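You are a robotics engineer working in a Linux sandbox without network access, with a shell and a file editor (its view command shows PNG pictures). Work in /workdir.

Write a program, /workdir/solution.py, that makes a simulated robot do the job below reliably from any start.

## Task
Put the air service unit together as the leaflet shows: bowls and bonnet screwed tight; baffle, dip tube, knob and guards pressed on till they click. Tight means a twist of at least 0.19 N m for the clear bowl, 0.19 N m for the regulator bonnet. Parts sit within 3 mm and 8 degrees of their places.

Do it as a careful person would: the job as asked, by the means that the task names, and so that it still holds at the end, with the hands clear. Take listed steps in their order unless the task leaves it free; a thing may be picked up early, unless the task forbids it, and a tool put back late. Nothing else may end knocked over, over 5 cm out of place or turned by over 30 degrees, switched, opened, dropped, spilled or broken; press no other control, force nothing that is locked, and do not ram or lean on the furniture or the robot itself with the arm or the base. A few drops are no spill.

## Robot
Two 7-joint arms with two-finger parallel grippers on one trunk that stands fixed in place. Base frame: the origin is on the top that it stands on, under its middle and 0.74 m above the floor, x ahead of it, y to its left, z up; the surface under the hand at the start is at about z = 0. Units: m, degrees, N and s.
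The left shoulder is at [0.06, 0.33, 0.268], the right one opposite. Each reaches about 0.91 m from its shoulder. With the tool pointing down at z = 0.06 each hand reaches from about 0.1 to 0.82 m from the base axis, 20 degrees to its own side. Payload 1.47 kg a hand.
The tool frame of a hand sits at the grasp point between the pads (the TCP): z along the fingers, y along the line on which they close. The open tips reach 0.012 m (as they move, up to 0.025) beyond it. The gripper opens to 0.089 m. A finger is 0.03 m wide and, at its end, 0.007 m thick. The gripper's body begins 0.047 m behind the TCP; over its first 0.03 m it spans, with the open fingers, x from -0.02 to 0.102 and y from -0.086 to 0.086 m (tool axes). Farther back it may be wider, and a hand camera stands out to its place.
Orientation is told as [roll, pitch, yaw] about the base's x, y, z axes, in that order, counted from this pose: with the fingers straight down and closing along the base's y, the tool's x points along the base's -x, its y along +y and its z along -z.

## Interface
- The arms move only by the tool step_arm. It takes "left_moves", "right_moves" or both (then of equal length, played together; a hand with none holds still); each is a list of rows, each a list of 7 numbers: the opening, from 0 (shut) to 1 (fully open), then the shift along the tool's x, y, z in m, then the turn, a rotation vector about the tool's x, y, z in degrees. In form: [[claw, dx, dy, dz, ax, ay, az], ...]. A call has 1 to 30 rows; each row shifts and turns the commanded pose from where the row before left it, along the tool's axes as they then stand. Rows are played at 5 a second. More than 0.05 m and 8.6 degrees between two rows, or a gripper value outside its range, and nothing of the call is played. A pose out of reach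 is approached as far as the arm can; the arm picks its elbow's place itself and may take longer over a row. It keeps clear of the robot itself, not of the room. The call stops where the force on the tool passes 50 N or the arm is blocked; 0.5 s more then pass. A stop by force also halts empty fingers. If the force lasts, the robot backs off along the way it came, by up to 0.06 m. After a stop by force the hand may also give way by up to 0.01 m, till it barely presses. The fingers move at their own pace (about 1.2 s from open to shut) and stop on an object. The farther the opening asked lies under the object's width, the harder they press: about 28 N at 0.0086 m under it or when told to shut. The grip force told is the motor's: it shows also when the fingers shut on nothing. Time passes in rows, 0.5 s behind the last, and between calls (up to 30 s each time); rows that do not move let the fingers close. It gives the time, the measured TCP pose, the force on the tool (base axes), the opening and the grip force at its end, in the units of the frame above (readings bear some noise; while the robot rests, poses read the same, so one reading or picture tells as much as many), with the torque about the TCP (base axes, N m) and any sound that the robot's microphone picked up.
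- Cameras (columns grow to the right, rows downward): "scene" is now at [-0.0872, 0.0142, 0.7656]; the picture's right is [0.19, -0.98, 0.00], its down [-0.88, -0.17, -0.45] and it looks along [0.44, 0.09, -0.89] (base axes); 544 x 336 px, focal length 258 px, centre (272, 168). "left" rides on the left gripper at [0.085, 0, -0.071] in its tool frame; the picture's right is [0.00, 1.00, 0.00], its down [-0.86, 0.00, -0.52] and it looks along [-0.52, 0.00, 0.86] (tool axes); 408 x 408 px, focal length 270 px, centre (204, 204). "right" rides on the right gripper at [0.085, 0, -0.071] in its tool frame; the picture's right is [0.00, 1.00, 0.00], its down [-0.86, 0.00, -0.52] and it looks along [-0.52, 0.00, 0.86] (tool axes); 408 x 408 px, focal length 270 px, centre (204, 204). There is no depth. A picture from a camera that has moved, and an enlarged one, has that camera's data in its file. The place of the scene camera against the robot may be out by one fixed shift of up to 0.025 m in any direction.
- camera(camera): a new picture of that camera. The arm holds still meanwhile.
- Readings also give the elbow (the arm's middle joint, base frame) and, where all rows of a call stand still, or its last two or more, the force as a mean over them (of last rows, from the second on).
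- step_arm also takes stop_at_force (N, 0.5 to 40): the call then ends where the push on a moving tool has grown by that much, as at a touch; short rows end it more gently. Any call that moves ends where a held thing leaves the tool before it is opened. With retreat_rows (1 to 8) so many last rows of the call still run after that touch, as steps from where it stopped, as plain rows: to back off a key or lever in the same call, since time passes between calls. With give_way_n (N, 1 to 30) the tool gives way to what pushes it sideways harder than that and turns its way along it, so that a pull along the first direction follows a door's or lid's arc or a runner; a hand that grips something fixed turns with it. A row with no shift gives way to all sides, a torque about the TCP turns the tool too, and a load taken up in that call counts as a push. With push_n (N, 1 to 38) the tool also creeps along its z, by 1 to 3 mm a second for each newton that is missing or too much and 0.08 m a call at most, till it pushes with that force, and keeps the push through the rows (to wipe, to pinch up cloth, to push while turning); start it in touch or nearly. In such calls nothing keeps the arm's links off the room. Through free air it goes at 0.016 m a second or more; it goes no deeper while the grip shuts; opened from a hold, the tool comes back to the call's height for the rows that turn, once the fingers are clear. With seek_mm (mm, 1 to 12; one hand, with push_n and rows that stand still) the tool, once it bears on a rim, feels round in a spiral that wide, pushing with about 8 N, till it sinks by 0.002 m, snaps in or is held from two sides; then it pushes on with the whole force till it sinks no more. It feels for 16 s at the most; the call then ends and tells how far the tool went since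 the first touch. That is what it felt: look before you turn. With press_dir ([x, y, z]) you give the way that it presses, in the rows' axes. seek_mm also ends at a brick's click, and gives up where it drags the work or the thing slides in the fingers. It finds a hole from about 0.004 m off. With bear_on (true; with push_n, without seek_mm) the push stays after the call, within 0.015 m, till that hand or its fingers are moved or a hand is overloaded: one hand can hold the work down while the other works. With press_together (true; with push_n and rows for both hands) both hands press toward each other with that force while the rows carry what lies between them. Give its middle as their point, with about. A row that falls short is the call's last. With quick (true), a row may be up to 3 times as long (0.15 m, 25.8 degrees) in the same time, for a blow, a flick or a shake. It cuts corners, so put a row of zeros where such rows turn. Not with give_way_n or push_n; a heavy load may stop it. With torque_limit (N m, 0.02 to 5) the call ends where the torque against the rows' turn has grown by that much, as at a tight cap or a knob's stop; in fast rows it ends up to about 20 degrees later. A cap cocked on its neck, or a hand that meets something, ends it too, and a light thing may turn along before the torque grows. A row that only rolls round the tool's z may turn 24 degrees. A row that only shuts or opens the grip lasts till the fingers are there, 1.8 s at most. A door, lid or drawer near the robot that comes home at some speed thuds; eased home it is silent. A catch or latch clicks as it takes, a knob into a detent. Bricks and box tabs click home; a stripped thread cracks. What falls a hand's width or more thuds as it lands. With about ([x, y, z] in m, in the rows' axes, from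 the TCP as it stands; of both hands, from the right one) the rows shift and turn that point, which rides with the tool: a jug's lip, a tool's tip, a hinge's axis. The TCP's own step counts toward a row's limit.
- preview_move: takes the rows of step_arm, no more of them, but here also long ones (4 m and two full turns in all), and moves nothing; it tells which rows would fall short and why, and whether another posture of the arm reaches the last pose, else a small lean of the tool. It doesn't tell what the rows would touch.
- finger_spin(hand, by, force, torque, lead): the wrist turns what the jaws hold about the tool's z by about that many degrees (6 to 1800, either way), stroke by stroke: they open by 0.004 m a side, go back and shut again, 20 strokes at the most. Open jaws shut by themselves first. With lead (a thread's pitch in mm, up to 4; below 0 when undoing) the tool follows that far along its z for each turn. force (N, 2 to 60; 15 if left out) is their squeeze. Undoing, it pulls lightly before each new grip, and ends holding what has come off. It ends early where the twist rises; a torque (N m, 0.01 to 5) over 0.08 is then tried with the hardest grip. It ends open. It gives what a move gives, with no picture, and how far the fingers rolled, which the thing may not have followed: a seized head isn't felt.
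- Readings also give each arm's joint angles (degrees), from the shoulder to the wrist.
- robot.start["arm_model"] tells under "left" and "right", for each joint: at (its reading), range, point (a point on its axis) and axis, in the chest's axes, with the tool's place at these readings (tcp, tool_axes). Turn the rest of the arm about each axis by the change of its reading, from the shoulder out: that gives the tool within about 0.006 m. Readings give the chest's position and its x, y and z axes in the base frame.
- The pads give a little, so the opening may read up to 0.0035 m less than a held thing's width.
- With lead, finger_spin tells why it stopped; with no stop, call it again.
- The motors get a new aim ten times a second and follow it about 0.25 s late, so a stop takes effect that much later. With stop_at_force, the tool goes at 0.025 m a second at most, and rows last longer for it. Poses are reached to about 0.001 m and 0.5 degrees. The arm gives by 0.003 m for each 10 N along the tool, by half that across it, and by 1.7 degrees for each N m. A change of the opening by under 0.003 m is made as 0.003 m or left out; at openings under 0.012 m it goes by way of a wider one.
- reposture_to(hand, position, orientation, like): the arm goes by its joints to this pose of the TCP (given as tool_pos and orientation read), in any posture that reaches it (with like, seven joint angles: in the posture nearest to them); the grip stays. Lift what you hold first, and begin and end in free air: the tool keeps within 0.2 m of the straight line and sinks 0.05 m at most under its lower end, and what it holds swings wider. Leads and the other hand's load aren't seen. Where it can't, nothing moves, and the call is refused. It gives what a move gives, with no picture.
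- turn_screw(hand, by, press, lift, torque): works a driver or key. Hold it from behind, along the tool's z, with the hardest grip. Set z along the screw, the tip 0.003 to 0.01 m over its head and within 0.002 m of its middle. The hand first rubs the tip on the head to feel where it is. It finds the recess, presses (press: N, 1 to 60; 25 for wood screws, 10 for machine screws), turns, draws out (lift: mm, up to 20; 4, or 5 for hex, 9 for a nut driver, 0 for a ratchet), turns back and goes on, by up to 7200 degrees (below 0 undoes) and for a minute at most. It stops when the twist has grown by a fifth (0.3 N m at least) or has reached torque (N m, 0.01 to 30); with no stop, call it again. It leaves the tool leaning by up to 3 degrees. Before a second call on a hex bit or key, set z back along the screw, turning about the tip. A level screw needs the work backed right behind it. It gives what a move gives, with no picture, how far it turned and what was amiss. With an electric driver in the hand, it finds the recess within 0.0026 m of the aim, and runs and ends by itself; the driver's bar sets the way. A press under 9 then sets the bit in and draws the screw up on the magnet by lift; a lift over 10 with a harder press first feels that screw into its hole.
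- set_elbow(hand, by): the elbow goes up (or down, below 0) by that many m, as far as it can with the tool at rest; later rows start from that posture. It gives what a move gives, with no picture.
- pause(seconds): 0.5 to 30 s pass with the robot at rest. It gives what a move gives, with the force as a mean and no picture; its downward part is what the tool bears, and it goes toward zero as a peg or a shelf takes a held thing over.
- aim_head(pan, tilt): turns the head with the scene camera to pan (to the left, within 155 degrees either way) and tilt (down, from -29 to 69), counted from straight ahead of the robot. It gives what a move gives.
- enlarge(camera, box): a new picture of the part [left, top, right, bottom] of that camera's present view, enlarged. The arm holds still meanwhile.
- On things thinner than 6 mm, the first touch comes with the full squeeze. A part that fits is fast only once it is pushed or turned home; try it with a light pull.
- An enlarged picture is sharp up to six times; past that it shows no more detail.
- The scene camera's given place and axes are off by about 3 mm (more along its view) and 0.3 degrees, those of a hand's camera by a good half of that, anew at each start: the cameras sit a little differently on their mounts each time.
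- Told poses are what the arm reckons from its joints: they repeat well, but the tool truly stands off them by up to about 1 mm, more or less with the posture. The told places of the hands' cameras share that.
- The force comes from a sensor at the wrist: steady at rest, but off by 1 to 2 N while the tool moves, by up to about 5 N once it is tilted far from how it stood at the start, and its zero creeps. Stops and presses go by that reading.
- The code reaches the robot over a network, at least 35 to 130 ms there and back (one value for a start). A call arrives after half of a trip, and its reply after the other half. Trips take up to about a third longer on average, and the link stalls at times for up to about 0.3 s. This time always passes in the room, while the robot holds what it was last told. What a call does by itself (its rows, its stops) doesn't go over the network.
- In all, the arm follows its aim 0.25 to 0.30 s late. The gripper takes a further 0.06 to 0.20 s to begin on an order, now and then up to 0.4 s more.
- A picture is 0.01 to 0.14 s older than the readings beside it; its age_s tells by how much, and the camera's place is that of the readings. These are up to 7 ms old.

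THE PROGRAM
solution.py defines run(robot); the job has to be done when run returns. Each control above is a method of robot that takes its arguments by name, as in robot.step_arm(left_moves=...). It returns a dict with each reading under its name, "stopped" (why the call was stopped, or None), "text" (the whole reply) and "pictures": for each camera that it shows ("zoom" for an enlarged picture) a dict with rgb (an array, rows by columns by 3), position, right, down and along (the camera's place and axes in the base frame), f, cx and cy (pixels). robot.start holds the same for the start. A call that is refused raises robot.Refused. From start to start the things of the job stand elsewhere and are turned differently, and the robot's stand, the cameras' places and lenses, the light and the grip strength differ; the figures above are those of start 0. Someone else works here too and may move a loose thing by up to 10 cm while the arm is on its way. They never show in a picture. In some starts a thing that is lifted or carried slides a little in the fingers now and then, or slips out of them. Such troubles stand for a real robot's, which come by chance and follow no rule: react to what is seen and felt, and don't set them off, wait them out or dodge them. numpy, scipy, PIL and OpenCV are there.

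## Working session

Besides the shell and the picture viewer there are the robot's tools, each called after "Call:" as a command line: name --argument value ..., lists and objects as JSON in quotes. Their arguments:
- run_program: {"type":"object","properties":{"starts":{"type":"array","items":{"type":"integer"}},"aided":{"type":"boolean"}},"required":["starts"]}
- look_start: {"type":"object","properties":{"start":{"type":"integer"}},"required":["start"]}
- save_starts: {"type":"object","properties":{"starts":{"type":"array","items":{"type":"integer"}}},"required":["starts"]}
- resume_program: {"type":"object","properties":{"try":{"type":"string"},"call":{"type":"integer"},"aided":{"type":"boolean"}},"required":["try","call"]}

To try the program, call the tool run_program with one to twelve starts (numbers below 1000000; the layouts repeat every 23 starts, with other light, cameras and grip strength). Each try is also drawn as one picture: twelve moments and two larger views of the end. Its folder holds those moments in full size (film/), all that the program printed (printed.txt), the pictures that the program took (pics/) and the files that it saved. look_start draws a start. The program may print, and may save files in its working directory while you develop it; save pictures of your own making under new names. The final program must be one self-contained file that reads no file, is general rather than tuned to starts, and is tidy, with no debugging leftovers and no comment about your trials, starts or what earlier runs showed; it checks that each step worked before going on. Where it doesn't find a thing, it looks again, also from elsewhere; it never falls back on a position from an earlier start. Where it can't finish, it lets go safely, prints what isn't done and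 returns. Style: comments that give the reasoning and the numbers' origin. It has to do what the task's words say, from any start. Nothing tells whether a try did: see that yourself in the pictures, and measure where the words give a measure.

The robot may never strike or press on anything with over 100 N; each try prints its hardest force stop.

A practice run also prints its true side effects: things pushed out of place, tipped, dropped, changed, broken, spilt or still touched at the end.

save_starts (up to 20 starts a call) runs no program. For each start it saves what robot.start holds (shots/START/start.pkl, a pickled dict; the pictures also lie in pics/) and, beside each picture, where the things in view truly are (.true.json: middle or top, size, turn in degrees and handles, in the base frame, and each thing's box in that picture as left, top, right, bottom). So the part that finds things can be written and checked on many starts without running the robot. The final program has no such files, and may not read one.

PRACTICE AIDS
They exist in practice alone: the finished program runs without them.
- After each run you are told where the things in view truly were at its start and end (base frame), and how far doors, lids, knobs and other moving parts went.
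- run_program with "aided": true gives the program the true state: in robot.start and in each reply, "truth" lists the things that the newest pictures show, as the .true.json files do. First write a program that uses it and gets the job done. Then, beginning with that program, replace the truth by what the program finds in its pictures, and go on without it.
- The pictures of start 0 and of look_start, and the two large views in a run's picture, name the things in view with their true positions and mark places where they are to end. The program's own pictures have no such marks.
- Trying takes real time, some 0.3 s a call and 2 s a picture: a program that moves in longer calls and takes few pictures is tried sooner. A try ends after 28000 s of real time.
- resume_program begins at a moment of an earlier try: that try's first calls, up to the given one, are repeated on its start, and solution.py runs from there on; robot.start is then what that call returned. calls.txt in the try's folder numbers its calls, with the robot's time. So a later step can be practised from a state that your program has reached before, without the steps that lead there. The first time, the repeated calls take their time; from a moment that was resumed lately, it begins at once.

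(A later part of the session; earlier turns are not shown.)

```bash
cd /workdir; cat src/80_handling.py src/90_job.py
```

```text
# ---------------------------------------------------------------- handling parts

class Handler(Bench):
    """Finds parts, takes them and puts them down."""

    def __init__(self, robot):
        super().__init__(robot)
        self.planner = None

    def set_up(self, kinds):
        self.find_unit()
        self.room.parts = [Part(kind) for kind in kinds]
        self.planner = Planner(self.room, self.hands)
        for hand in sorted(self.hands, key=lambda hand: hand.chain.mirror * self.room.origin[1]):
            self.calibrate(hand)
        for hand in self.hands:
            self.park(hand)

    # -- finding

    def look_down_on(self, spot, yaw):
        for hand in sorted(self.hands, key=lambda hand: norm(hand.chain.points[0] - spot)):
            offs = np.array([0, 30, -30, 60, -60, 90, -90] * 2)
            axes = np.array([leaning(lean, yaw + off) for lean, off in zip([25] * 7 + [0] * 7, offs)])
            positions = spot - axes @ (hand.camera[0] + 0.4 * hand.camera[1][:, 2])
            try:
                self.park(hand.other)
                hand.go(positions, axes, costs=np.abs(offs) / 90 + np.repeat([0, 0.3], 7), gap=FULL_GAP)
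                hand.open(FULL_GAP)
                look_round(hand)
                return
            except Trouble:
                continue

    def search(self, missing):
        """Look over the mat, from more and more places, till `missing()` lists no part."""
        for part in missing():
            if part.base is None and part.last_seen is not None:
                self.look_down_on(flat(part.last_seen), 0)
        for hand in self.hands:
            if missing():
                self.park(hand)
                hand.open(FULL_GAP)
                look_round(hand)
        spots = [(0.1, -0.38), (0.1, 0.38), (0.1, 0), (-0.15, 0), (-0.2, -0.2), (-0.2, 0.2), (-0.2, -0.47), (-0.2, 0.47)]
        for yaw in (0, 90, -90):
            for x, y in spots:
                if missing():
                    self.look_down_on(self.room.place([x, y, 0]), yaw)

    def survey(self, wanted):
        """Account for every part. One that stays hidden is given up until its turn comes: its
        neighbour may be gone by then."""
        def missing():
            return [part for part in self.room.parts if part.base is None
                    and (not part.given_up or part.kind is wanted and not self.room.at_hand(wanted))]

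        for _ in range(3):
            self.search(missing)
            for part in missing():
                part.given_up = True
            if self.room.at_hand(wanted):
                return
        raise Stuck(f"the {wanted.name} is not to be found")

    # -- taking and putting down

    def come_down(self, pick):
        """Measure the part, come halfway, measure it again and come all the way."""
        part, hand, grip, axes = pick.part, pick.hand, pick.grip, pick.axes
        for rise in (0.035, 0):
            pose = measure(hand, part) if in_sight(hand, part, part.base, part.axis) else (part.base, part.axis)
            if pose is None:
                raise Surprise
            part.base, part.axis = pose
            if abs(part.axis[2]) < 0.99:
                axes = swing(flat(axes @ grip.axis), flat(part.axis)) @ axes
            if not hand.feel(grip.tool_at(part.base, axes) + rise * unit(pick.rise), axes):
                raise Trouble(f"the hand was held up on its way to the {part.kind.name}")

    def take(self, pick):
        part, hand, grip = pick.part, pick.hand, pick.grip
        if pick.stow is not hand.other.parked:
            self.park(hand)
            hand.other.parked = pick.stow
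        self.park(hand.other)
        hand.open(pick.gap)
        part.base, part.axis = pick.end
        hand.travel(pick.posture, (pick.position() + pick.rise, pick.axes))
        if look_round(hand) or not second_look(hand, part):
            raise Surprise
        with hand.dipping(unit(pick.rise)):
            try:
                self.come_down(pick)
                if pick.sweep is not None:
                    hand.feel(hand.aim[0] + pick.sweep)
                    log("swept", part.kind.name, pick.sweep, hand.pose[0], hand.reading("force"))
                    part.base = part.base + hand.aim[0] - pick.position()
                    return part.lose()
                opening, least = part.kind.squeeze(grip.gap)
                hand.open(opening)
                log("gripped", part.kind.name, hand.gap * 1000, grip.gap * 1000, hand.reading("grip_force"), (hand.pose[0] - hand.aim[0]) * 1000, hand.reading("force"))
                if not least < hand.gap < grip.gap + 0.002:
                    raise Trouble(f"the fingers did not close on the {part.kind.name} as they should")
            except Trouble:
                part.lose()
                hand.open(pick.gap)
                raise
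            position, axes = hand.pose
            part.grip, part.marks = Grip((part.base - position) @ axes * [1, 0, 1], grip.axis, grip.gap), None
            hand.part, hand.pick, part.hand = part, pick, hand
            self.check_grip(hand)
        self.check_grip(hand)

    def check_grip(self, hand):
        """Whether the part still sits in the fingers as it was taken. One that has slid is to be put
        down as it lay and taken anew, which is surer than going by an estimate of how it sits now."""
        part = hand.part
        if in_sight(hand, part, *hand.held()):
            if part.marks is None:
                part.marks = GripMarks(hand)
            elif part.marks.moved(hand):
                hand.still(5)   # time for the fingers to close, should they be empty
                part.slid, hand.pick.lean_down = True, hand.pick.lean
                log("slid", part.kind.name)
        hand.check_hold()
        return not part.slid

    def let_go(self, hand):
        part = hand.part
        part.base, part.axis = hand.held()
        hand.open(part.grip.gap + MARGIN)
        hand.part = part.hand = None

    def put_down(self, hand):
        """Set the held part on a free spot, feeling for the mat. One that has slid may hang lower
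        by up to its length, and may topple when it is let go."""
        part = hand.part
        extra = part.shape.height * part.slid
        hand.travel_to_any(self.planner.put_down(part, hand, part.grip, hand.pick.lean_down, hand.pose[0], HOVER + extra / 2))
        if look_round(hand):
            raise Surprise
        if not self.check_grip(hand) and not extra:
            return
        position = hand.aim[0] - (HOVER + extra / 2) * Z
        with hand.dipping():
            if not hand.feel(position + (0.015 + extra) * Z) and not part.slid:
                part.slid = True
                hand.check_hold()
                raise Trouble(f"the {part.kind.name} met something before the mat")
            hand.feel(position - 0.006 * Z, step=0.002)
            log("put down", part.kind.name, (hand.pose[0] - position) * 1000, hand.reading("force"), true_in_hand(hand))
            hand.check_hold()
            self.let_go(hand)
        part.base, part.axis = part.kind.settled(part.base, part.axis)
        if part.slid:
            part.lose()

    def fetch(self, kind):
        """Get a part of this kind to hang upright from a hand; returns the hand."""
        for _ in range(10):
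            hand = next((hand for hand in self.hands if hand.part), None)
            if hand and hand.pick.lean_down is None:
                return hand
            if hand:
                self.put_down(hand)
                continue
            self.survey(kind)
            pick = self.planner.plan(self.room.at_hand(kind))
            log("plan", pick.part.kind.name, pick.hand.side, pick.cost, pick.lean, pick.lean_down, pick.grip.base * 1000, pick.grip.gap * 1000, pick.gap * 1000, pick.rise, pick.sweep, pick.posture, pick.stow)
            # A pick counts as failed till the part is in the hand; if the part is then found
            # elsewhere, swept or moved, the mark on its old place does no harm.
            self.planner.failures.append(pick)
            self.take(pick)
            if pick.hand.part:
                self.planner.failures.pop()
        raise Trouble(f"the {kind.name} won't stand up")

    def take_stock(self):
        """After trouble: a hand that has lost its part opens, and the part counts as missing."""
        for hand in self.hands:
            if hand.part:
                hand.still(5)
                if not hand.holds():
                    hand.part.lose()
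                    hand.open(FULL_GAP)

    def withdraw(self):
        """Put down what is still held, and take the hands clear."""
        for hand in sorted(self.hands, key=lambda hand: hand.part is None) * 3 if self.room else ():
            try:
                if hand.part:
                    hand.pick.lean_down = hand.pick.lean
                    self.put_down(hand)
                self.park(hand)
            except Trouble:
                self.take_stock()
        for hand in self.hands:
            if hand.part:   # no free spot is to be had: it goes on whatever is under it
                with hand.dipping():
                    hand.feel(flat(hand.aim[0]))
                    self.let_go(hand)


# ---------------------------------------------------------------- the job

@dataclass
class Step:
    kind: Kind
    station: str
    seat: float      # height of the part's foot when it is home, in mm
    how: str = "set"
    rest: float = 0  # how far above its seat the hand can set it down, in mm


# The leaflet's order. The seats follow from the heights of the bosses and of the parts below. The
# poppet spring drops into a bore that is too narrow for the fingers, and the diaphragm's soft hub
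# passes over the poppet's stem only when it isn't squeezed.
STEPS = [Step(RING, "filter", 66), Step(ELEMENT, "filter", 76), Step(BAFFLE, "filter", 110, "press", 2),
         Step(DIP_TUBE, "oiler", 66, "press", 1.5),
         Step(POPPET_SPRING, "regulator", 56, rest=20), Step(POPPET, "regulator", 71),
         Step(DIAPHRAGM, "regulator", 82, rest=3.5),
         Step(MAIN_SPRING, "regulator", 87), Step(BUTTON, "regulator", 117), Step(BONNET, "regulator", 72, "screw", 6),
         Step(KNOB, "regulator", 134, "press", 2),
         Step(BOWL, "filter", 56, "screw", 6), Step(BOWL, "oiler", 56, "screw", 6),
         Step(GUARD, "filter", 56, "press", 1.5), Step(GUARD, "oiler", 56, "press", 1.5)]

PITCH = 2        # mm; the threads are three turns long
TIGHT = 0.3      # N m; half as much again as the 0.19 that is asked for
ATTEMPTS = 20    # at each step


class Fitter(Handler):
    """Puts the parts on the unit."""

    def top_of(self, station):
        """The height of the highest thing on a station."""
        centre = self.room.station(station)
        return max([STATION_SHAPES[station].height] + [part.base[2] + part.shape.height for part in self.room.parts
                                                       if part.fitted and norm(flat(part.base - centre)) < 0.02])

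    def seat(self, hand, step, above=0.0):
        """Each hand goes by where it saw the stations itself, which takes out its own errors."""
        return hand.stations[step.station] + (step.seat + above) * MM * Z

    def come_over(self, hand, step):
        """Bring the hand to where it would hold the part 30 mm over all that is on its station."""
        grip, rest = hand.part.grip if hand.part else upright_grip(step.kind), self.seat(hand, step, step.rest)
        rise = (self.top_of(step.station) - rest[2] + 0.03) * Z
        axes = np.array([leaning(0, yaw) for yaw in YAWS])
        positions = grip.tool_at(rest, axes)
        beside = [solid for solid in self.room.solids() if norm(flat(solid.centre - rest)) > 0.02 and solid.reach < 0.1 or solid.reach > 0.2]
        ways = hand.approaches(positions, axes, gripper_balls(grip.gap + 0.008), beside, rise)
        hand.travel_to_any([(positions[k] + rise, axes[k], posture) for _, k, posture, _ in ways])

    def lower(self, hand, step):
        """Lower the held part onto its station; tells whether it got down. The fits are close, so
        it often stops on a chamfer: a light push that gives way sideways takes it in."""
        position = hand.part.grip.tool_at(self.seat(hand, step, step.rest), hand.aim[1])

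        def left_to_go():
            return hand.pose[0][2] - position[2] if hand.holds() else 0

        hand.feel(hand.aim[0] - 0.015 * Z)
        hand.feel(position - 0.004 * Z, step=0.002)
        log("lowered", step.kind.name, (hand.pose[0] - position) * 1000, hand.reading("force"), hand.reading("moment"))
        before = math.inf
        while 0.0025 < left_to_go() < before - 0.001:
            before = left_to_go()
            if before > 0.015:
                hand.push(8, 3, give_way_n=2)
                hand.feel(flat(hand.aim[0]) + (position[2] - 0.004) * Z, step=0.002)
            if left_to_go() > 0.0025:
                hand.push(8, 8, give_way_n=2)
            log("eased", (hand.pose[0] - position) * 1000, hand.reading("force"), hand.reading("orientation"))
        if left_to_go() > 0.0025:
            hand.push(8, 5, seek_mm=3)
            log("sought", (hand.pose[0] - position) * 1000, hand.reading("force"), hand.reading("orientation"))
        return left_to_go() < 0.0025

    def seen_on_station(self, hand, step, above):
        """Whether the part's outline shows that far above its seat, give or take 3 mm."""
        seat, shape, boss = self.seat(hand, step, above), step.kind.shape, self.room.station("regulator")
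        picture = close_up(hand, seat + shape.height / 2 * Z, 0.012 + 0.55 * shape.diagonal)
        screens = hand.fingers() + [Tube(boss, boss + RIMS["regulator"][0] * Z, 0.02, 0.008)]
        base, _, share = fit_shape([picture], shape, seat, Z, shifts([X, Y], 0.001) + shifts([Z], 0.002), screens,
                                   widths=(10, 7, 5, 3, 2))
        log("sits", step.kind.name, (base - seat) * 1000, share, true_at(step, seat))
        keep_seat(picture, step, seat, hand)  #DEV
        return share > 0.3 and abs(base[2] - seat[2]) < 0.003

    def check_station(self, hand, step, part, above, felt):
        """Look for the part on its station, from two more sides if need be, and then on the mat.
        If it shows in neither place, what was felt decides."""
        for _ in range(3):
            if self.seen_on_station(hand, step, above):
                return
            facings = [turn(Z, yaw) @ hand.aim[1] for yaw in (120, -120, 70, -70)]
            with suppress(NoWay):
                hand.go([hand.aim[0]] * len(facings), facings, costs=(0, 0.3, 0.6, 0.6))
        seat = part.base
        part.lose()
        self.search(lambda: [part] * (part.base is None))
        if part.base is not None or not felt:
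            raise Trouble(f"the {step.kind.name} did not stay on the unit")
        part.base, part.axis, part.fitted = seat, Z, True

    def place(self, step):
        """Fetch a part and leave it on its station; returns the hand and the part."""
        hand = self.fetch(step.kind)
        part = hand.part
        self.come_over(hand, step)
        if not self.check_grip(hand):
            raise Trouble(f"the {step.kind.name} has slid in the fingers")
        save_state(self)
        with hand.dipping():
            if not self.lower(hand, step):
                part.slid, hand.pick.lean_down = True, 0
                raise Trouble(f"the {step.kind.name} does not go down")
            felt = hand.holds()
            self.let_go(hand)
        part.base, part.axis, part.fitted = self.room.station(step.station) + step.seat * MM * Z, Z, True
        hand.open(FULL_GAP)
        self.check_station(hand, step, part, step.rest if step.how != "set" else 0, felt)
        return hand, part

    def press(self, hand, step, since):
        """Press the part home with the fingertips, harder and harder till it clicks. The pads'
        friction would not do for that. A guard is reached on either side of its bowl."""
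        gap = 2 * BOWL.shape.radius + 0.001 if step.kind is GUARD else 0
        home = self.seat(hand, step) + (step.kind.shape.height + tip_reach(gap)) * Z
        wide = gap and gap + MARGIN
        hand.open(wide)
        hand.feel(home + 0.008 * Z)
        hand.open(gap)
        hand.feel(home - 0.005 * Z, step=0.002)
        log("touch", (hand.pose[0] - home) * 1000, hand.gap)
        for force in (14, 18, 22, 26, 30, 34, 38, 38):
            if not self.link.clicked(since) and -0.003 < hand.pose[0][2] - home[2] < 0.009:
                hand.push(force, 8, give_way_n=6 if gap else 3)
                log("press", force, (hand.pose[0] - home) * 1000, hand.reading("force"), hand.reading("orientation"), hand.gap)
        hand.open(wide)   # pads that rub on the bowl would wedge as they rise
        if not self.link.clicked(since):
            raise Trouble(f"the {step.kind.name} did not click")

    def spin(self, hand, degrees, **how):
        reply = self.link.call("finger_spin", hand=hand.side, by=degrees, lead=math.copysign(PITCH, degrees), force=20, **how)
        hand.aim, hand.opening = (hand.pose[0], frame(-Z, hand.pose[1][:, 0])), hand.gap
        log("spun", reply["fingers rolled"], hand.pose[0] * 1000, hand.reading("orientation"))
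        return abs(reply["fingers rolled"]), "torque" in (reply["stopped"] or "")

    def screw(self, hand, step, part):
        """Turn the part down till the twist reaches TIGHT. If it does so well before the thread's
        three turns are made, the part is cocked and is backed off."""
        grip, tight = upright_grip(step.kind), False
        hand.open(grip.gap + MARGIN)
        if not hand.feel(grip.tool_at(self.seat(hand, step, max(0, step.rest - PITCH * part.turned / 360)), hand.aim[1])):
            raise Trouble(f"the fingers can't get round the {step.kind.name}")
        for _ in range(4):
            if not tight:
                rolled, tight = self.spin(hand, 1440, torque=TIGHT)
                part.turned += rolled
        if not tight:
            raise Trouble(f"the {step.kind.name} did not take its thread")
        if part.turned < 2.4 * 360:
            self.spin(hand, -part.turned - 180, torque=2 * TIGHT)
            part.turned = 0
            hand.open(grip.gap + MARGIN)
            raise Trouble(f"the {step.kind.name} jammed in its thread")

    def fasten(self, hand, step, part, since):
        with hand.dipping():
            if step.how == "press":
                self.press(hand, step, since)
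            else:
                self.screw(hand, step, part)
        hand.open(FULL_GAP)
        self.check_station(hand, step, part, 0, True)

    def complete(self, step):
        hand = part = since = None
        for attempt in range(ATTEMPTS):
            save_state(self)
            try:
                if not (part and part.fitted):
                    since = len(self.link.sounds)
                    hand, part = self.place(step)
                if step.how != "set":
                    if attempt or norm(flat(hand.aim[0] - self.seat(hand, step))) > 0.01:
                        self.come_over(hand, step)
                    self.fasten(hand, step, part, since)
                return
            except (Trouble, ValueError) as trouble:   # a fit with nothing to go on raises the latter
                print(f"{step.kind.name}: {trouble}")
                self.take_stock()
        raise Stuck(f"gave up on the {step.kind.name}")


def run(robot):
    fitter, to_do = Fitter(robot), list(STEPS)
    try:
        fitter.set_up([step.kind for step in STEPS])
        while to_do:
            fitter.complete(to_do[0])
            to_do.pop(0)
    except (Stuck, Trouble, ValueError) as trouble:
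        print(f"Stopped: {trouble}. Not done:", ", ".join(f"{step.kind.name} on the {step.station}" for step in to_do))
    else:
        print("The unit is put together.")
    finally:
        fitter.withdraw()
```

```bash
cd /workdir; cat src/60_setup.py src/65_bench.py; cat dev/t_state.py dev/sub.py; cat dev/t_sweep.py
```

```text
# ---------------------------------------------------------------- finding the unit

def guess_unit(picture):
    """Lay the picture flat on the level of the unit's top and match that top (three pale blocks
    with bright bosses, dark joints between them). Returns the match, the origin and the axes."""
    pitch = 0.002
    points = np.stack(np.broadcast_arrays(np.arange(0.05, 0.75, pitch)[:, None], np.arange(-0.6, 0.6, pitch), BLOCK_TOP), -1)
    grey = np.log(picture.colours(picture.pixels(points)).mean(2) + 20)
    offsets = np.stack(np.broadcast_arrays(np.arange(-45, 46)[:, None], np.arange(-70, 71), 0), -1) * pitch
    matches = []
    for yaw in range(-32, 33, 4):
        x, y, _ = np.abs(offsets @ turn(Z, yaw)).transpose(2, 0, 1)
        pattern = np.where((y > 0.034) & (y < 0.055), -1.5, 0.0)
        pattern[np.hypot(x, np.minimum(y, np.abs(y - STATION_Y["filter"]))) < 0.015] = 0.3
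        mask = ((x < 0.024) & (y < 0.118)).astype(np.float32)
        match = cv2.matchTemplate(grey, pattern.astype(np.float32), cv2.TM_CCOEFF_NORMED, mask=mask)
        match[~np.isfinite(match) | (match > 1)] = 0
        row, column = np.unravel_index(match.argmax(), match.shape)
        matches.append((match[row, column], flat(points[row + 45, column + 70]), turn(Z, yaw)))
    return max(matches, key=lambda match: match[0])


def fit_unit(room, picture, reach):
    """Where the picture puts the unit, within `reach` of the room's idea: origin, axes, share of edges."""
    top = room.rim_centre("regulator")
    pitch = 3 * picture.grain(top)
    plate = polygon_edges(room.place(PLATE * [[1, 1, 1], [1, -1, 1], [-1, -1, 1], [-1, 1, 1], [1, 1, 1]]), 2 * pitch)
    edges = np.vstack([np.hstack(plate)[picture.visible(plate[0], room.unit_solids()[1:])]]
                      + [np.hstack(room.rim_edges(name, pitch)) for name in STATION_Y])
    edges = edges[picture.visible(edges[:, :3], [])]
    tries = []
    for yaw in (-3, -1.5, 0, 1.5, 3):
        turned = turn(Z, yaw)
        arms, tangents = (edges[:, :3] - top) @ turned.T, edges[:, 3:] @ turned.T
        shift, merit = picture.best_shift(top + arms, tangents, int(reach / picture.grain(top)))
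        tries.append((merit, picture.ground(picture.pixels(top) + shift, top[2]), turned, arms, tangents))
    _, found, turned, arms, tangents = max(tries, key=lambda t: t[0])
    freedoms = shifts([X, Y], 0.005) + shifts([unit(top - picture.eye)], 0.01) + turns([Z], 2)
    shift, rotation, share = fit_edges([picture], lambda _, s, r: (found + s + arms @ r.T, tangents @ r.T),
                                       found, freedoms, widths=(8, 6, 4, 3, 2, 2))
    return found + shift + room.origin - top, rotation @ turned @ room.axes, share


def fit_leaflet(room, picture):
    """Where the leaflet stands, in the unit's axes: the middle of its lower edge, its turn, and how
    much paler than the blue mat it is there, just inside that edge and the foot of its sides."""
    def border(margin):
        half = LEAFLET_HALF_WIDTH + margin
        sides = [spaced((0, y, 0.01), (0, y, 0.1), 10) for y in (-half, half)]
        return np.vstack([spaced((0, -0.2, -margin), (0, 0.2, -margin), 20), *sides]) @ turn(Y, LEAFLET_LEAN).T

    places, tries = np.mgrid[0.1:0.25:0.003, -0.2:0.2:0.003, 0:1].reshape(3, -1).T, []
    for yaw in np.arange(-12, 13, 1.5):
        inside, outside = (np.log(picture.colours(picture.pixels(room.place(places[:, None] + border(margin) @ turn(Z, yaw).T))) + 12)
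                           for margin in (-0.004, 0.004))
        paler = np.minimum(inside - outside, 0.5)[..., 0].mean(1)
        tries.append((places[paler.argmax()], turn(Z, yaw), paler.max()))
    return max(tries, key=lambda t: t[2])


def sight_station(room, name, picture):
    """The pixel at which the middle of a station's rim shows, or None."""
    centre = room.rim_centre(name)
    points, tangents = room.rim_edges(name, 3 * picture.grain(centre))
    shift, _ = picture.best_shift(points, tangents, int(0.008 / picture.grain(centre)))
    start = picture.ground(picture.pixels(centre) + shift, centre[2]) - centre
    shift, _, share = fit_edges([picture], lambda _, s, r: (points + start + s, tangents), centre,
                                shifts([X, Y, Z], 0.005), widths=(8, 6, 4, 3, 2))
    return picture.pixels(centre + start + shift) if share > 0.5 else None


def adjust_camera(room, sightings):
    """Find together a hand camera's mounting error and the unit's place, from sightings of the
    stations. The priors are the told accuracy (2 mm, 0.2 degrees) and a table at z = 0."""
    sigma = np.array([0.002] * 3 + [math.radians(0.2)] * 3 + [0.03, 0.03, 0.0007, 3])
    origin, axes = flat(room.origin), room.axes

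    def misses(state):
        fix, shift, (yaw,) = np.split(state * sigma, [6, 9])
        room.origin, room.axes = origin + shift, turn(Z, yaw) @ axes
        found = []
        for name, picture, pixel in sightings:
            picture.mount(fix)
            centre = room.rim_centre(name)
            found += list((picture.pixels(centre) - pixel) * picture.grain(centre) / (0.25 * MM))
        return np.concatenate([found, state])

    state = least_squares(misses, np.zeros(10)).x
    return (state * sigma)[:6], np.abs(misses(state)[:-10]).max() * 0.25 * MM


class Bench:
    """The robot at its bench: finds the unit, sets the cameras right and parks the hands."""

    def __init__(self, robot):
        self.link = Link(robot)
        self.hands = left, right = Hand(self.link, "left"), Hand(self.link, "right")
        left.other, right.other = right, left
        self.room = None

    def find_unit(self):
        picture = Picture(self.link.reply["pictures"]["scene"])
        for pan, tilt in ((None, None), (0, 60), (25, 55), (-25, 55)):
            if pan is not None:
                self.link.call("aim_head", pan=pan, tilt=tilt)
                picture = self.link.picture("scene")
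            match, origin, axes = guess_unit(picture)
            room = Room(origin, axes)
            box = picture.box_round(room.box((-0.06, -0.175, 0), (0.06, 0.175, 0.08)).points())
            room.origin, room.axes, share = fit_unit(room, self.link.picture("scene", box=box), 0.02)
            *room.leaflet, contrast = fit_leaflet(room, picture)
            log("unit", match, room.origin, axes[0], share, room.leaflet[0], room.leaflet[1][0], contrast)
            if match > 0.5 and share > 0.45 and contrast > 0.15:
                room.origin = flat(room.origin)   # a height found here is the head camera's own error
                self.room = self.hands[0].room = self.hands[1].room = room
                return
        raise Trouble("the unit and its leaflet are not to be seen")

    def park(self, hand):
        """Hold the hand high at its own end of the bench, looking down on it."""
        if hand.parked is None:
            side = -hand.chain.mirror
            y = np.clip(self.room.origin[1] + side * 0.36, -0.5, 0.5)
            spots = [(x, y - side * inward, 0.40) for inward in (0, 0.05, 0.1) for x in (0.36, 0.44)]
            hand.go(np.array(spots), [leaning(0, 0)] * len(spots), costs=0.15 * np.arange(len(spots)))
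            # The upper arm bulges to one side of the shoulder. With the hand farther out it stands
            # upright, and the first and third joints can turn that bulge any way.
            aside = hand.options([hand.aim[0] + [0.12, 0, 0.06]], [hand.aim[1]], swings=(-150, -100, -50, 50, 100, 150))
            hand.parked, hand.stows = hand.posture, [hand.posture] + [posture for _, _, posture in aside]
        elif np.abs(hand.posture - hand.parked).max() > 4:
            hand.travel(hand.parked)

    def calibrate(self, hand):
        """Sight the stations from all sides and from several heights. The sides are counted from
        the arm's bearing, which keeps the last joint off its ends."""
        room, bearing = self.room, unit(flat(self.room.origin - hand.chain.points[0]))
        self.park(hand.other)
        for _ in range(2):
            sightings = []
            for above, yaw, height in (("regulator", 135, 0.25), ("filter", 90, 0.18), ("oiler", 45, 0.15),
                                       ("regulator", -45, 0.16), ("filter", -90, 0.22), ("oiler", -135, 0.18)):
                facings = [frame(-Z, turn(Z, yaw * hand.chain.mirror + off) @ bearing) for off in (0, 25, -25)]
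                try:
                    hand.go([room.station(above) + height * Z] * 3, facings, costs=(0, 0.5, 0.5), swings=(0, -25, 25))
                except NoWay:
                    continue
                self.link.call("pause", seconds=0.5)   # the arm settles by some tenths of a millimetre
                if not sightings:
                    origin, room.axes, _ = fit_unit(room, hand.look(room.unit_solids()[0].points()), 0.035)
                    room.origin = flat(origin)
                for name in STATION_Y:
                    round_rim = room.rim_centre(name) + 0.028 * circle(Z, 12)
                    if hand.view().visible(round_rim, hand.fingers()).all():
                        picture = hand.look(round_rim)
                        sightings.append((name, picture, sight_station(room, name, picture)))
            sightings = [sighting for sighting in sightings if sighting[2] is not None]
            if len(sightings) >= 6:
                hand.fix, worst = adjust_camera(room, sightings)
                log("calibrate", hand.side, len(sightings), hand.fix[:3] * 1000, np.degrees(hand.fix[3:]), room.origin * 1000, room.axes[0], worst * 1000)
                if worst < 2 * MM:
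                    hand.stations = {name: room.station(name) for name in STATION_Y}
                    return
        raise Trouble(f"the {hand.side} camera can't make out the unit")


# usage: exec'd helper: offline fitter from a saved state with given postures
import sys; sys.path.insert(0,'/workdir')
exec(open('/workdir/solution.py').read())
log=lambda *a: _print(*[_fmt(x) for x in a]); print=_print
def offline_state(path,start,postures={},gaps={}):
    class R: start={}
    f=load_state(R,path,start)
    for h in f.hands:
        q=postures.get(h.side)
        if q is None:
            p,ax=h.aim; q=h.parked
        else:
            q,good=h.chain.solve(h.aim[0][None],h.aim[1][None],[q]); q=q[0]
        f.link.reply[h.side+'_joint angles']=q
        _,_,tcp,tool=h.chain.forward(q)
        f.link.reply[h.side+'_tool_pos']=tcp[0]; f.link.reply[h.side+'_orientation']=Rotation.from_matrix(tool[0]@TOOL_DOWN).as_euler('xyz',degrees=True)
        f.link.reply[h.side+'_finger_gap']=h.part.grip.gap if h.part else h.opening
    return f
def sub(p,*pairs):
    p='/workdir/src/'+p; s=open(p).read()
    for a,b in pairs:
        assert s.count(a)==1,(p,s.count(a),a)
        s=s.replace(a,b)
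    open(p,'w').write(s)
def between(p,a,b,new):
    p='/workdir/src/'+p; s=open(p).read(); assert s.count(a)==1,(a,s.count(a)); i=s.index(a); j=s.index(b,i+1) if b else len(s)
    open(p,'w').write(s[:i]+new+s[j:])
exec(open('/workdir/dev/t_state.py').read())
def report(f,kind):
    t=time.time()
    try: p=f.planner.plan(f.room.at_hand(kind))
    except Trouble as e: print('   NONE',round(time.time()-t,1)); return None
    h=p.hand; balls=gripper_balls(p.gap)
    pts=np.array([p.position()+s*(p.sweep if p.sweep is not None else p.rise) for s in np.linspace(0,1,20)])
    c=carried(balls,pts,np.tile(p.axes,(20,1,1)))
    raw=min((np.hypot(*(c-x.chain.points[0]).transpose(2,0,1)[:2])-balls[:,3]).min() for x in f.hands)
    print('  ',h.side,'cost %.2f'%p.cost,'sweep',None if p.sweep is None else p.sweep.round(3),'lean',p.lean,p.lean_down,'z',p.axes[:,2].round(2),'x',p.axes[:,0].round(2),'raw %.0f'%(raw*1000),p.posture.round(),'%.1fs'%(time.time()-t))
    return p
if __name__=='__main__':
    for path,lay,kind in (('038_start34/state329',11,POPPET_SPRING),('038_start34/state425',11,POPPET_SPRING),('038_start55/state213',9,BAFFLE)):
        f=offline_state(path,lay)
        if not f.room.at_hand(kind):
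            part=next(p for p in f.room.parts if p.kind is kind)
            part.base,part.axis=(np.array([0.031,-0.2544,0]),Z) if lay==11 else (np.array([0.0012,0.073,0.0155]),unit([0.7637,-0.4432,-0.4695]))
        print(path)
        for k in range(4):
            p=report(f,kind)
            if p is None: break
            f.planner.failures.append(p)
```

```bash
cd /workdir; cat src/55_seeing.py
```

```text
# ---------------------------------------------------------------- telling the parts apart

def grown(mask, pixels):
    size = 2 * max(1, round(pixels)) + 1
    return cv2.dilate(mask.astype(np.uint8), cv2.getStructuringElement(cv2.MORPH_ELLIPSE, (size, size))) > 0


def open_mat(picture, hand):
    """The pixels in which bare mat would show, were it not for the loose parts."""
    room, (width, height) = hand.room, picture.size
    pixels = np.stack(np.meshgrid(np.arange(width), np.arange(height)), -1) + 0.5
    ground = room.local(picture.ground(pixels))[..., :2]
    on_mat = ((ground > room.mat[0] + 0.015) & (ground < room.mat[1] - 0.015)).all(-1)
    clouds = [solid.points() for solid in room.fixed_solids() + hand.robot_solids()]
    for centre, radius in zip(*(np.concatenate(both) for both in zip(hand.body(), hand.other.body()))):
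        if norm(centre - picture.eye) > radius + 0.03:
            clouds.append(centre + 1.1 * radius * circle(centre - picture.eye, 12))
    clouds += hand.in_the_way() + hand.other.in_the_way()
    return on_mat & ~grown(picture.patch(clouds), 0.003 / picture.grain(flat(picture.eye)))


def unclipped(picture, free):
    """The picture with its blue put back where bright light has run it into the top of its range:
    the pixels just under the top show how much blue goes with the mat's green."""
    red, green, blue = cv2.split(picture.smooth)
    bright = free & (blue > 215) & (blue < 248)
    if bright.sum() > 200:
        blue = np.where(blue < 248, blue, np.maximum(blue, green * np.median(blue[bright] / (green[bright] + 1e-3))))
    return cv2.merge([red, green, blue])


def off_colour(picture, free):
    """The pixels whose hue is not the mat's, holes filled. Shadows keep the hue, and even a clear
    bowl greys it by 0.08; light and lens shade it slowly, which a quadratic takes up."""
    hue = np.log(unclipped(picture, free) + 12) @ [[-1, -1], [0, 2], [1, -1]]
    v, u = np.mgrid[-1:1:free.shape[0] * 1j, -1:1:free.shape[1] * 1j]
    terms = np.stack([1 + 0 * u, u, v, u * u, u * v, v * v], -1)
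    if free.sum() < 500:
        return np.zeros_like(free)
    off = np.linalg.norm(hue - np.median(hue[free], 0), axis=2)
    for _ in range(3):
        mat = free & (off <= max(0.03, np.percentile(off[free], 55)))
        known = terms[mat][::7]
        fit = np.linalg.solve(known.T @ known + np.diag([0, 1, 1, 9, 9, 9]), known.T @ hue[mat][::7])
        off = np.linalg.norm(hue - terms @ fit, axis=2)
    return binary_fill_holes(free & (off > 0.025 + 2 * np.median(off[mat])))


def colour_masks(picture, mat):
    """The pixels that are red, warm (orange to yellow), green, blue, or dark beside the mat. The
    mat's pale blue shows the camera's colour cast; the rest of how it varies comes from the light."""
    colours = unclipped(picture, mat)
    seen = np.median(colours[mat], 0) + 1
    balanced = colours * (np.float32([0.86, 1, 1.08]) * seen[1] / seen) ** 0.7
    hue, saturation, value = cv2.split(cv2.cvtColor(balanced, cv2.COLOR_RGB2HSV))
    tint = np.digitize(hue, [12, 75, 175, 290]) % 4
    tinted = (saturation > np.where(tint == 3, 0.46, 0.22)) & (value > 45)
    masks = {name: tinted & (tint == k) for k, name in enumerate(("red", "warm", "green", "blue"))}
    return masks | dict(dark=~tinted & (value < 0.55 * np.median(value[mat])))


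def overlap(picture, blob, free, shape, base, axis, above):
    """How well a part in this pose covers the blob and nothing else; also its silhouette."""
    silhouette = picture.silhouette(shape, base, axis, above)
    shown = silhouette & free
    if shown.sum() < 0.5 * silhouette.sum():
        return 0.0, shown
    return (shown & blob).sum() / max((shown | blob).sum(), 1), shown


def best_poses(picture, blob, free, kind, tilt, above):
    """The pose at this tilt in which the part covers the blob best, and the best that points the
    other way or, for a short spring, crosswise: overlap, base, axis."""
    small, shape = picture.shrunk(3), kind.shape
    blob, free = blob[1::3, 1::3], free[1::3, 1::3]
    middle, along = np.argwhere(blob).mean(0)[::-1] + 0.5, (above + shape.height) / 2

    def pose(yaw):
        axis = turn(Z, yaw) @ turn(Y, tilt) @ Z
        level = shape.lift(axis) + axis[2] * along
        base = small.ground(middle, level) - axis * along
        for _ in range(2):
            _, shown = overlap(small, blob, free, shape, base, axis, above)
            if shown.any():
                base = base + small.ground(middle, level) - small.ground(np.argwhere(shown).mean(0)[::-1] + 0.5, level)
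        return overlap(small, blob, free, shape, base, axis, above)[0], base, axis

    if tilt % 180 == 0:
        return [pose(0)]
    yaws = sorted(range(0, 360, 15), key=lambda yaw: -pose(yaw)[0])
    others = [yaw for yaw in yaws if 100 < abs(yaw - yaws[0]) < 260 and not kind.reversible
              or 50 < (yaw - yaws[0]) % 180 < 130 and kind.make == "coil"]
    return [max((pose(yaw + off) for off in (-7, -3.5, 0, 3.5, 7)), key=lambda found: found[0]) for yaw in yaws[:1] + others[:1]]


def on_table(axis):
    """The ways in which a resting part's pose can be out."""
    return shifts([X, Y], 0.004) + (turns([Z], 6) if abs(axis[2]) < 0.99 else [])


def wrong_end(picture, shape, base, axis):
    """Whether the end that a cap turns to the camera belies this pose: its top has no edges on it,
    and its hollow foot has. The bar for an edge is set by the grain of the picture."""
    top = np.dot(picture.eye - base, axis) > shape.height / 2
    middle = base + top * shape.height * axis
    if angle(picture.eye - middle, axis if top else -axis) > 68:
        return False
    xx, _, yy = picture.slopes
    face = picture.patch([middle + 0.8 * shape.radius * circle(axis, 24)])
    return face.any() and top == (((xx + yy)[face] > max(9, 16 * np.median(xx + yy))).mean() > 0.03)


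def coil_share(picture, shape, base, axis):
    """How much of the contrast on a spring's near side lies across the coils that it has in this
    pose: 0.5 by chance; in the true pose at least 0.92 if it stands, and 0.85 if it lies."""
    outward = circle(axis, 36)
    outward = outward[outward @ (picture.eye - base) > 0]
    points = base + np.linspace(0.1, 0.9, 30)[:, None, None] * shape.height * axis + 0.85 * shape.radius * outward
    at, normals = picture.normals(points.reshape(-1, 3), np.tile(np.cross(axis, outward), (30, 1)))
    (u, v), (nx, ny) = np.clip(at, 0, picture.size - 1).astype(int).T, normals.T
    xx, xy, yy = (slope[v, u] for slope in picture.slopes)
    return (xx * nx * nx + 2 * xy * nx * ny + yy * ny * ny).sum() / (xx + yy + 1e-6).sum()


def recognise(picture, blob, free, mat, kinds, screens):
    """The kinds and resting poses that could explain a blob, best first: (merit, kind, base, axis).
    An outline often fits more than one pose, so those that parts are put out in get a lead."""
    colours = colour_masks(picture, mat)
    shares, warm = {name: mask[blob].mean() for name, mask in colours.items()}, colours["warm"] & blob
    between_coils = 0.003 / picture.grain(picture.ground(np.argwhere(blob).mean(0)[::-1]))
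    filled = {"coil": ~grown(~grown(blob, between_coils), between_coils)}
    poses = [(*pose, kind, tilt, above) for kind in kinds if kind.likeness(shares) > 0.2 for tilt in kind.rests
             for above in {0, 0 if tilt else kind.clear}
             for pose in best_poses(picture, filled.get(kind.make, blob), free, kind, tilt, above)]
    merits = []
    for cover, base, axis, kind, tilt, above in sorted(poses, key=lambda pose: -pose[0])[:8]:
        if cover > 0.5:
            base, axis = search_shape(picture, kind.shape, base, axis, 0.003)   # a tinted shadow can swell the blob
            base, axis, share = fit_shape([picture], kind.shape, base, axis, on_table(axis), screens, widths=(10, 7, 5, 3, 2))
            cover = overlap(picture, filled.get(kind.make, blob), free, kind.shape, base, axis, above)[0]
            merit = (2 * cover + share + kind.likeness(shares)) / 4
            if kind.make == "coil":
                merit -= 2 * max(0, (0.85 if tilt else 0.92) - coil_share(picture, kind.shape, base, axis))
            elif tilt and kind.shape.height < 0.05:
                merit -= 0.06
            if kind.brass:
                # Seen end on, a bowl's outline is the same either way round, but its drain shows.
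                brass = grown(picture.silhouette(kind.shape, base, axis, kind.brass), 0.004 / picture.grain(base))
                merit -= 0.15 * (1 - min(1, (warm & brass).sum() * picture.grain(base) ** 2 / 25e-6))
            if kind.make == "cap" and wrong_end(picture, kind.shape, base, axis):
                merit -= 0.15
            merits.append((merit, kind, base, axis))
    return sorted(merits, key=lambda merit: -merit[0])


def close_up(hand, middle, radius):
    return hand.look(middle + radius * circle(middle - hand.view().eye, 8))


def in_sight(hand, part, base, axis):
    """Whether nothing stands between the hand's camera and a part."""
    return hand.view().visible(spaced(base, base + axis * part.shape.height, 3), hand.fingers() + hand.room.solids(part)).all()


def measure(hand, part):
    """A resting part's pose by an enlarged picture, or None if its outline isn't within 6 mm."""
    picture = close_up(hand, part.middle(), 0.012 + 0.55 * part.shape.diagonal)
    base, axis = search_shape(picture, part.shape, part.base, part.axis, 0.006)
    screens = hand.fingers() + hand.room.solids(part)
    base, axis, share = fit_shape([picture], part.shape, base, axis, on_table(axis), screens, widths=(8, 6, 4, 3, 2))
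    log("measure", part.kind.name, (base - part.base) * 1000, angle(axis, part.axis), share, base * 1000)
    return (base, axis) if share > 0.4 else None


def in_view(picture, part, free):
    """Whether most of the part shows, and not at so flat an angle that it merges with others."""
    silhouette = part.silhouette(picture)
    return (picture.inside(picture.pixels(part.shape.surface(part.base, part.axis))).all()
            and (silhouette & free).sum() > 0.6 * silhouette.sum() and angle(picture.eye - part.middle(), Z) < 55)


def seems_in_place(picture, part, marks, free):
    """Whether the part's outline is filled and has mat round it."""
    grain, silhouette = picture.grain(part.middle()), part.silhouette(picture)
    shown = part.silhouette(picture, part.kind.clear if part.axis[2] > 0.99 else 0) & free
    slack = 0.003 / grain + 1
    halo = grown(silhouette, slack + 0.004 / grain) & ~grown(silhouette, slack) & free
    return marks[shown].sum() >= 0.6 * shown.sum() and marks[halo].sum() <= 0.35 * halo.sum()


def blobs(mask):
    count, labels = cv2.connectedComponents(mask.astype(np.uint8))
    return [labels == k for k in range(1, count)]


def known_patch(picture, parts):
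    mask = np.zeros(picture.size[::-1], bool)
    for part in parts:
        mask |= grown(part.silhouette(picture), 0.003 / picture.grain(part.middle()) + 1)
    return mask


def look_round(hand):
    """Bring the places of the loose parts up to date with what this hand's camera shows, and tell
    whether any has changed."""
    room, picture = hand.room, hand.look()
    free = open_mat(picture, hand)
    marks = off_colour(picture, free)
    places, seen = [part.base for part in room.parts], [part for part in room.loose() if in_view(picture, part, free)]
    for part in seen:
        if not seems_in_place(picture, part, marks, free) and measure(hand, part) is None:
            log("not in place", part.kind.name, part.base)
            part.lose()
    for blob in blobs(marks & ~known_patch(picture, room.loose())):
        spots = picture.ground(np.argwhere(blob)[:, ::-1] + 0.5, 0.01)
        centre = spots.mean(0)
        radius = np.linalg.norm(spots - centre, axis=1).max()
        # It may be a part that is missing or, near the hand, one that was moved here from out of sight.
        candidates = [part for part in room.parts if part.base is None]
        if norm(flat(centre - hand.pose[0])) < 0.12:
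            candidates += [part for part in room.loose() if part not in seen and norm(part.middle() - centre) < 0.14]
        # The smallest part covers 170 square mm.
        if candidates and blob.sum() * picture.grain(centre) ** 2 > 60e-6 and radius < 0.1:
            for _, kind, base, axis in identify(hand, centre, radius, 0.72)[:1]:
                for part in [part for part in candidates if part.kind is kind][:1]:
                    part.base, part.axis = base, axis
    return any(part.base is not place for part, place in zip(room.parts, places))


def identify(hand, centre, radius, least, skip=None):
    """Take a closer look at a blob: what it could be, if anything fits with the least merit."""
    picture = close_up(hand, centre, 0.012 + 1.4 * radius)
    free = open_mat(picture, hand)
    marks = off_colour(picture, free)
    mat = free & ~marks
    free &= ~known_patch(picture, hand.room.loose(skip))
    near = picture.patch([centre + radius * circle(Z, 12)])
    blob = max(blobs(marks & free), key=lambda blob: (blob & near).sum(), default=None)
    if blob is not None and blob.sum() > 200 and mat.any() and picture.inside(np.argwhere(blob)[:, ::-1], 1).all():
        kinds = list(dict.fromkeys(part.kind for part in hand.room.parts))
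        guesses = recognise(picture, blob, free, mat, kinds, hand.fingers())
        # A piece of a big part can pass for a small one, so a blob that is cut off has to fit better.
        cut = 1 - free[grown(blob, 2) & ~blob].mean()
        log("identify" if skip is None else "second look", centre, radius, cut, *[x for m, k, b, a in guesses[:1] for x in (m, k.name, b, a)])
        keep_blob(picture, blob, free, mat, hand)
        if guesses and guesses[0][0] > least + 0.4 * cut:
            return guesses
    return []


def second_look(hand, part):
    """Whether a picture from close by agrees on what a part is and which way it points; it takes
    a clearly better fit to overrule what was known."""
    guesses = identify(hand, part.middle(), part.shape.diagonal / 2, 0.8, part)
    for merit, kind, _, axis in guesses:
        off = angle(axis, part.axis)
        if kind is part.kind and (off < 30 or kind.reversible and off > 150) and merit > guesses[0][0] - 0.03:
            return True
    for _, kind, base, axis in guesses[:1]:
        part.lose()
        if kind is part.kind:
            part.base, part.axis = base, axis
    return not guesses


class GripMarks:
    """The edges that a held part shows across the hand camera's picture. Light and background
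    change as it is carried, but the edges keep their pixels unless it moves in the fingers."""

    def __init__(self, hand):
        kind, (base, axis) = hand.part.kind, hand.held()
        middle = base + axis * kind.shape.height / 2
        self.box = hand.view().box_round(middle + (0.012 + 0.55 * kind.shape.diagonal) * circle(middle - hand.view().eye, 8))
        picture = hand.look(box=self.box)
        self.grain = picture.grain(middle)
        # Through a clear part the background shows, so only its brass counts.
        mask = grown(picture.silhouette(kind.shape, base, axis, kind.brass if kind.clear else 0), 3)
        between = np.abs(np.arange(picture.size[0]) - picture.pixels(middle)[0]) < 0.4 * hand.gap / self.grain
        mask &= between | ~picture.patch([finger.points() for finger in hand.fingers()])
        xx, xy, yy = picture.slopes
        slots = np.round(np.arctan2(2 * xy, xx - yy) * 6 / np.pi).astype(int) % 12
        crest = (yy > 9) & (yy >= np.roll(yy, 1, 0)) & (yy > np.roll(yy, -1, 0))
        self.rows, self.columns = np.nonzero(mask & crest & (np.abs(slots - 6) <= 3))
        self.slots = slots[self.rows, self.columns]
        self.full = self.found(picture, np.zeros(1, int))[0]
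        keep(picture, hand.part, hand)

    def found(self, picture, shifts_down):
        rows = np.clip(self.rows + shifts_down[:, None], 0, picture.size[1] - 1)
        return np.array(picture.edge_maps)[self.slots, rows, self.columns].sum(1)

    def moved(self, hand):
        """Whether most of the edges are gone, or are found better 1.5 to 8 mm up or down."""
        picture, reach = hand.look(box=self.box), int(0.008 / self.grain)
        offsets = np.arange(-reach, reach + 1)
        found, away = self.found(picture, offsets) / max(self.full, 1), np.abs(offsets) * self.grain
        here, elsewhere = found[away < 0.5 * MM + self.grain / 2].max(), found[away > 1.5 * MM].max()
        log("in hand", hand.part.kind.name, len(self.rows), here, elsewhere, offsets[found.argmax()] * self.grain * 1000, hand.gap * 1000, true_in_hand(hand))
        keep(picture, hand.part, hand)
        return len(self.rows) > 30 and here < max(0.4, elsewhere - 0.08)
```

```bash
cd /workdir; ls runs/040_start69 | head -30; grep -n -E "#46[0-9]|#47[0-2]" runs/040_start69/moves.txt | cut -c1-420; cat dev/log.py | head -120
```

```text
b085.pkl
b086.pkl
b087.pkl
b088.pkl
b089.pkl
b091.pkl
b092.pkl
b094.pkl
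b095.pkl
b096.pkl
b098.pkl
b099.pkl
b103.pkl
b114.pkl
b115.pkl
b120.pkl
b138.pkl
b161.pkl
b179.pkl
b203.pkl
b221.pkl
b226.pkl
b249.pkl
b288.pkl
b316.pkl
b354.pkl
b376.pkl
b399.pkl
b422.pkl
b445.pkl
import pickle, time
def _fmt(a):
    if isinstance(a, (np.ndarray, list, tuple)):
        try: return str(np.round(np.array(a, float), 4 if np.abs(np.array(a, float)).max() < 1.01 else 2).tolist())
        except Exception: return str(a)
    if isinstance(a, (float, np.floating)): return '%.4f' % a
    return str(a)
_CALLS = [0]; _FIT = [None]
_binit = Bench.__init__
def _binit2(self, robot): _binit(self, robot); _FIT[0] = self
Bench.__init__ = _binit2
def log(*a):
    with open('log.txt', 'a') as f: _print('#%d' % _CALLS[0], ' '.join(_fmt(x) for x in a), file=f)
_call = Link.call
def _counted(self, control, **k):
    _CALLS[0] += 1
    before = self.reply.get(str(k.get('hand')) + '_joint angles')
    try: r = _call(self, control, **k)
    except Trouble as t:
        _CALLS[0] -= 1; log('REFUSED', t, _fmt(k.get('position')), _fmt(k.get('orientation')), _fmt(k.get('like'))); raise
    ex = [l for l in r['text'].split('\n') if not l.startswith(('left_', 'right_', 'chest', 'head', 'clock', 'left joints allow', 'right joints allow')) and 'cx and cy' not in l]
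    if control not in ('camera', 'enlarge') and (ex or r['stopped']):
        s = k.get('hand') or ('left' if 'left_moves' in k else 'right')
        log('   ~', control, r['clock'], r[s + '_tool_pos'], 'F', r[s + '_force'], 'gap', r[s + '_finger_gap'], (r['stopped'] or '').replace('the force on the tool changed by as much as was asked','FORCE').replace('the commanded pose now','cmd').replace('; cmd lies on the row\'s line, as far along as the tool got','').replace('stopped in row','row')[:230], [e[:330] for e in ex if e != r['stopped']])
    if control == 'reposture_to':
        with open('moves.txt', 'a') as f: _print(_CALLS[0], k['hand'], r['clock'], _fmt(before), _fmt(k['like']), _fmt(r[k['hand'] + '_joint angles']), r['stopped'], file=f)
    if control in ('reposture_to', 'step_arm', 'finger_spin') and _FIT[0] and _FIT[0].room:
        h = _FIT[0].hands[(k.get('hand') or ('left' if 'left_moves' in k else 'right')) == 'right']
        c, radii, _, _ = h.chain.balls(h.posture); g = distance_to(h.room.solids(), c[0, 7:], 0.15) - radii[7:]
        if g.min() < 0.025: log('NEAR', control, h.side, g.argmin() + 7, g.min(), h.posture)
    if 'leant' in r['text']: print('LEANT', [l for l in r['text'].split('\n') if 'leant' in l])
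    return r
Link.call = _counted
_LINK = [None]
_init = Link.__init__
def _init2(self, robot):
    _init(self, robot); _LINK[0] = self
Link.__init__ = _init2
def truth(part):
    tr = _LINK[0].reply.get('truth')
    if tr:
        for t in (tr['things'] if isinstance(tr, dict) else tr):
            if np.linalg.norm(np.array(t['centre'][:2]) - part.base[:2]) < 0.03 and part.kind.name.split()[-1] in t['name']: log('   TRUE', t['name'], np.array(t['centre']) * 1000, np.array(t['foot_top_z']) * 1000, t['tilt'], t['yaw'])
def keep(picture, part, hand):
    from PIL import Image
    Image.fromarray(picture.rgb).save('k%03d.jpg' % _CALLS[0], quality=92)
def save_state(f):
    if not hasattr(f, 'room') or f.room is None: return
    pickle.dump(dict(origin=f.room.origin, axes=f.room.axes, leaflet=f.room.leaflet, hands=[dict(fix=h.fix, stations=h.stations, parked=h.parked, aim=h.aim, stows=h.stows, pick=h.pick and dict(lean=h.pick.lean, lean_down=h.pick.lean_down), opening=h.opening, camera=h.camera, lens=(h.lens.f, h.lens.middle, h.lens.size), chain=h.chain.__dict__) for h in f.hands],
        parts=[dict(kind=p.kind.name, base=p.base, axis=p.axis, fitted=p.fitted, slid=p.slid, marks=p.marks and p.marks.__dict__, hand=p.hand and p.hand.side, grip=p.grip and p.grip.__dict__) for p in f.room.parts]), open('state%03d.pkl' % _CALLS[0], 'wb'))
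def load_state(robot, path, start):
    first = pickle.load(open('/workdir/shots/%d/start.pkl' % start, 'rb')); s = pickle.load(open('/workdir/runs/' + path + '.pkl', 'rb'))
    now = robot.start
    class R: start = first
    f = Fitter(R); f.link.robot = robot; f.link.reply = {**first, **now}
    _CALLS[0] = int(path.split('state')[-1])
    f.room = Room(s['origin'], s['axes']); f.room.leaflet = s.get('leaflet', (np.array([0.17, 0.02, 0]), np.eye(3))); f.planner = Planner(f.room, f.hands)
    for h, d in zip(f.hands, s['hands']):
        h.room, h.fix, h.stations, h.parked, h.aim, h.opening = f.room, d['fix'], d['stations'], d['parked'], d['aim'], d['opening']
    for h, d in zip(f.hands, s['hands']):
        h.stows = d.get('stows'); h.pick = Pick.__new__(Pick); h.pick.__dict__.update(d.get('pick') or dict(lean=0, lean_down=d.get('lean_down')))
    K = {k.name: k for k in globals().values() if isinstance(k, Kind)}
    for d in s['parts']:
        p = Part(K[d['kind']]); p.base, p.axis, p.fitted, p.slid = d['base'], d['axis'], d['fitted'], d.get('slid', False)
        if d.get('marks'): p.marks = GripMarks.__new__(GripMarks); p.marks.__dict__ = d['marks']
        if d['hand']: p.hand = f.hands[d['hand'] == 'right']; p.hand.part = p; p.grip = Grip(**d['grip'])
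        f.room.parts.append(p)
    return f
def show(r):
    log('TEXT', [l for l in r['text'].split('\n') if not l.startswith(('left_', 'right_', 'chest', 'head', 'left joints allow', 'right joints allow'))], [k for k in r if not k.startswith(('left_', 'right_'))])
def true_in_hand(hand):
    tr = _LINK[0].reply.get('truth'); part = hand.part
    if not tr: return ''
    pos, ax = hand.pose; mid = pos + ax @ (part.grip.base + part.grip.axis * part.shape.height / 2)
    ts = [t for t in (tr['things'] if isinstance(tr, dict) else tr) if _isa(t, part.kind) and norm(np.array(t['centre']) - mid) < 0.04]
    if not ts: return 'TRUE?'
    t = min(ts, key=lambda t: norm(np.array(t['centre']) - mid))
    return 'TRUE %s tilt %s/%.0f' % (_fmt(((np.array(t['centre']) - mid) @ ax * 1000).round(1) + 0.0), t['tilt'], angle(ax @ part.grip.axis, Z))
def keep_blob(picture, blob, free, mat, hand):
    pickle.dump(dict(told=dict(position=picture.eye, right=picture.axes[:, 0], down=picture.axes[:, 1], along=picture.axes[:, 2], f=picture.f, cx=picture.middle[0], cy=picture.middle[1], rgb=picture.rgb),
        blob=np.packbits(blob), free=np.packbits(free), mat=np.packbits(mat), boxes=[s.__dict__ for s in hand.fingers()], truth=_LINK[0].reply.get('truth')), open('b%03d.pkl' % _CALLS[0], 'wb'))
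def _things():
    tr = _LINK[0].reply.get('truth')
    return [] if not tr else tr['things'] if isinstance(tr, dict) else tr
def _isa(t, kind): return TRUE_NAMES.get(t['name']) == kind.name
TRUE_NAMES={'swirl ring':'swirl ring','filter element':'filter element','filter baffle':'baffle','dip tube':'dip tube','poppet spring':'poppet spring','brass poppet':'poppet','regulator diaphragm':'diaphragm','main spring':'main spring','spring button':'spring button','regulator bonnet':'bonnet','regulator knob':'knob','clear bowl':'bowl','bowl guard':'guard'}
def true_at(step, seat):
    return ' '.join('TRUE %s z%s tilt %s' % (_fmt((np.array(t['centre'][:2]) - seat[:2]) * 1000 + 1e-9), _fmt(np.array(t['foot_top_z']) * 1000), t['tilt']) for t in _things() if _isa(t, step.kind) and norm(np.array(t['centre'][:2]) - seat[:2]) < 0.04)
def keep_seat(picture, step, seat, hand):
    pickle.dump(dict(told=dict(position=picture.eye, right=picture.axes[:, 0], down=picture.axes[:, 1], along=picture.axes[:, 2], f=picture.f, cx=picture.middle[0], cy=picture.middle[1], rgb=picture.rgb),
        step=STEPS.index(step), seat=seat, boxes=[s.__dict__ for s in hand.fingers()], true=true_at(step, seat)), open('s%03d.pkl' % _CALLS[0], 'wb'))
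_print = print
def print(*a, **k):
    if not _CALLS[0]: return _print(*a, **k)
    log('!!', *a); _print('#%d' % _CALLS[0], *a, flush=True)
def steps(f, which):
    for s in which: f.complete(s)
    for h in f.hands: f.park(h)
_run = run
def run(robot):
    try: _run(robot)
    except Exception as e:
        import traceback; log(traceback.format_exc()); print('ENDED BY', repr(e))
```

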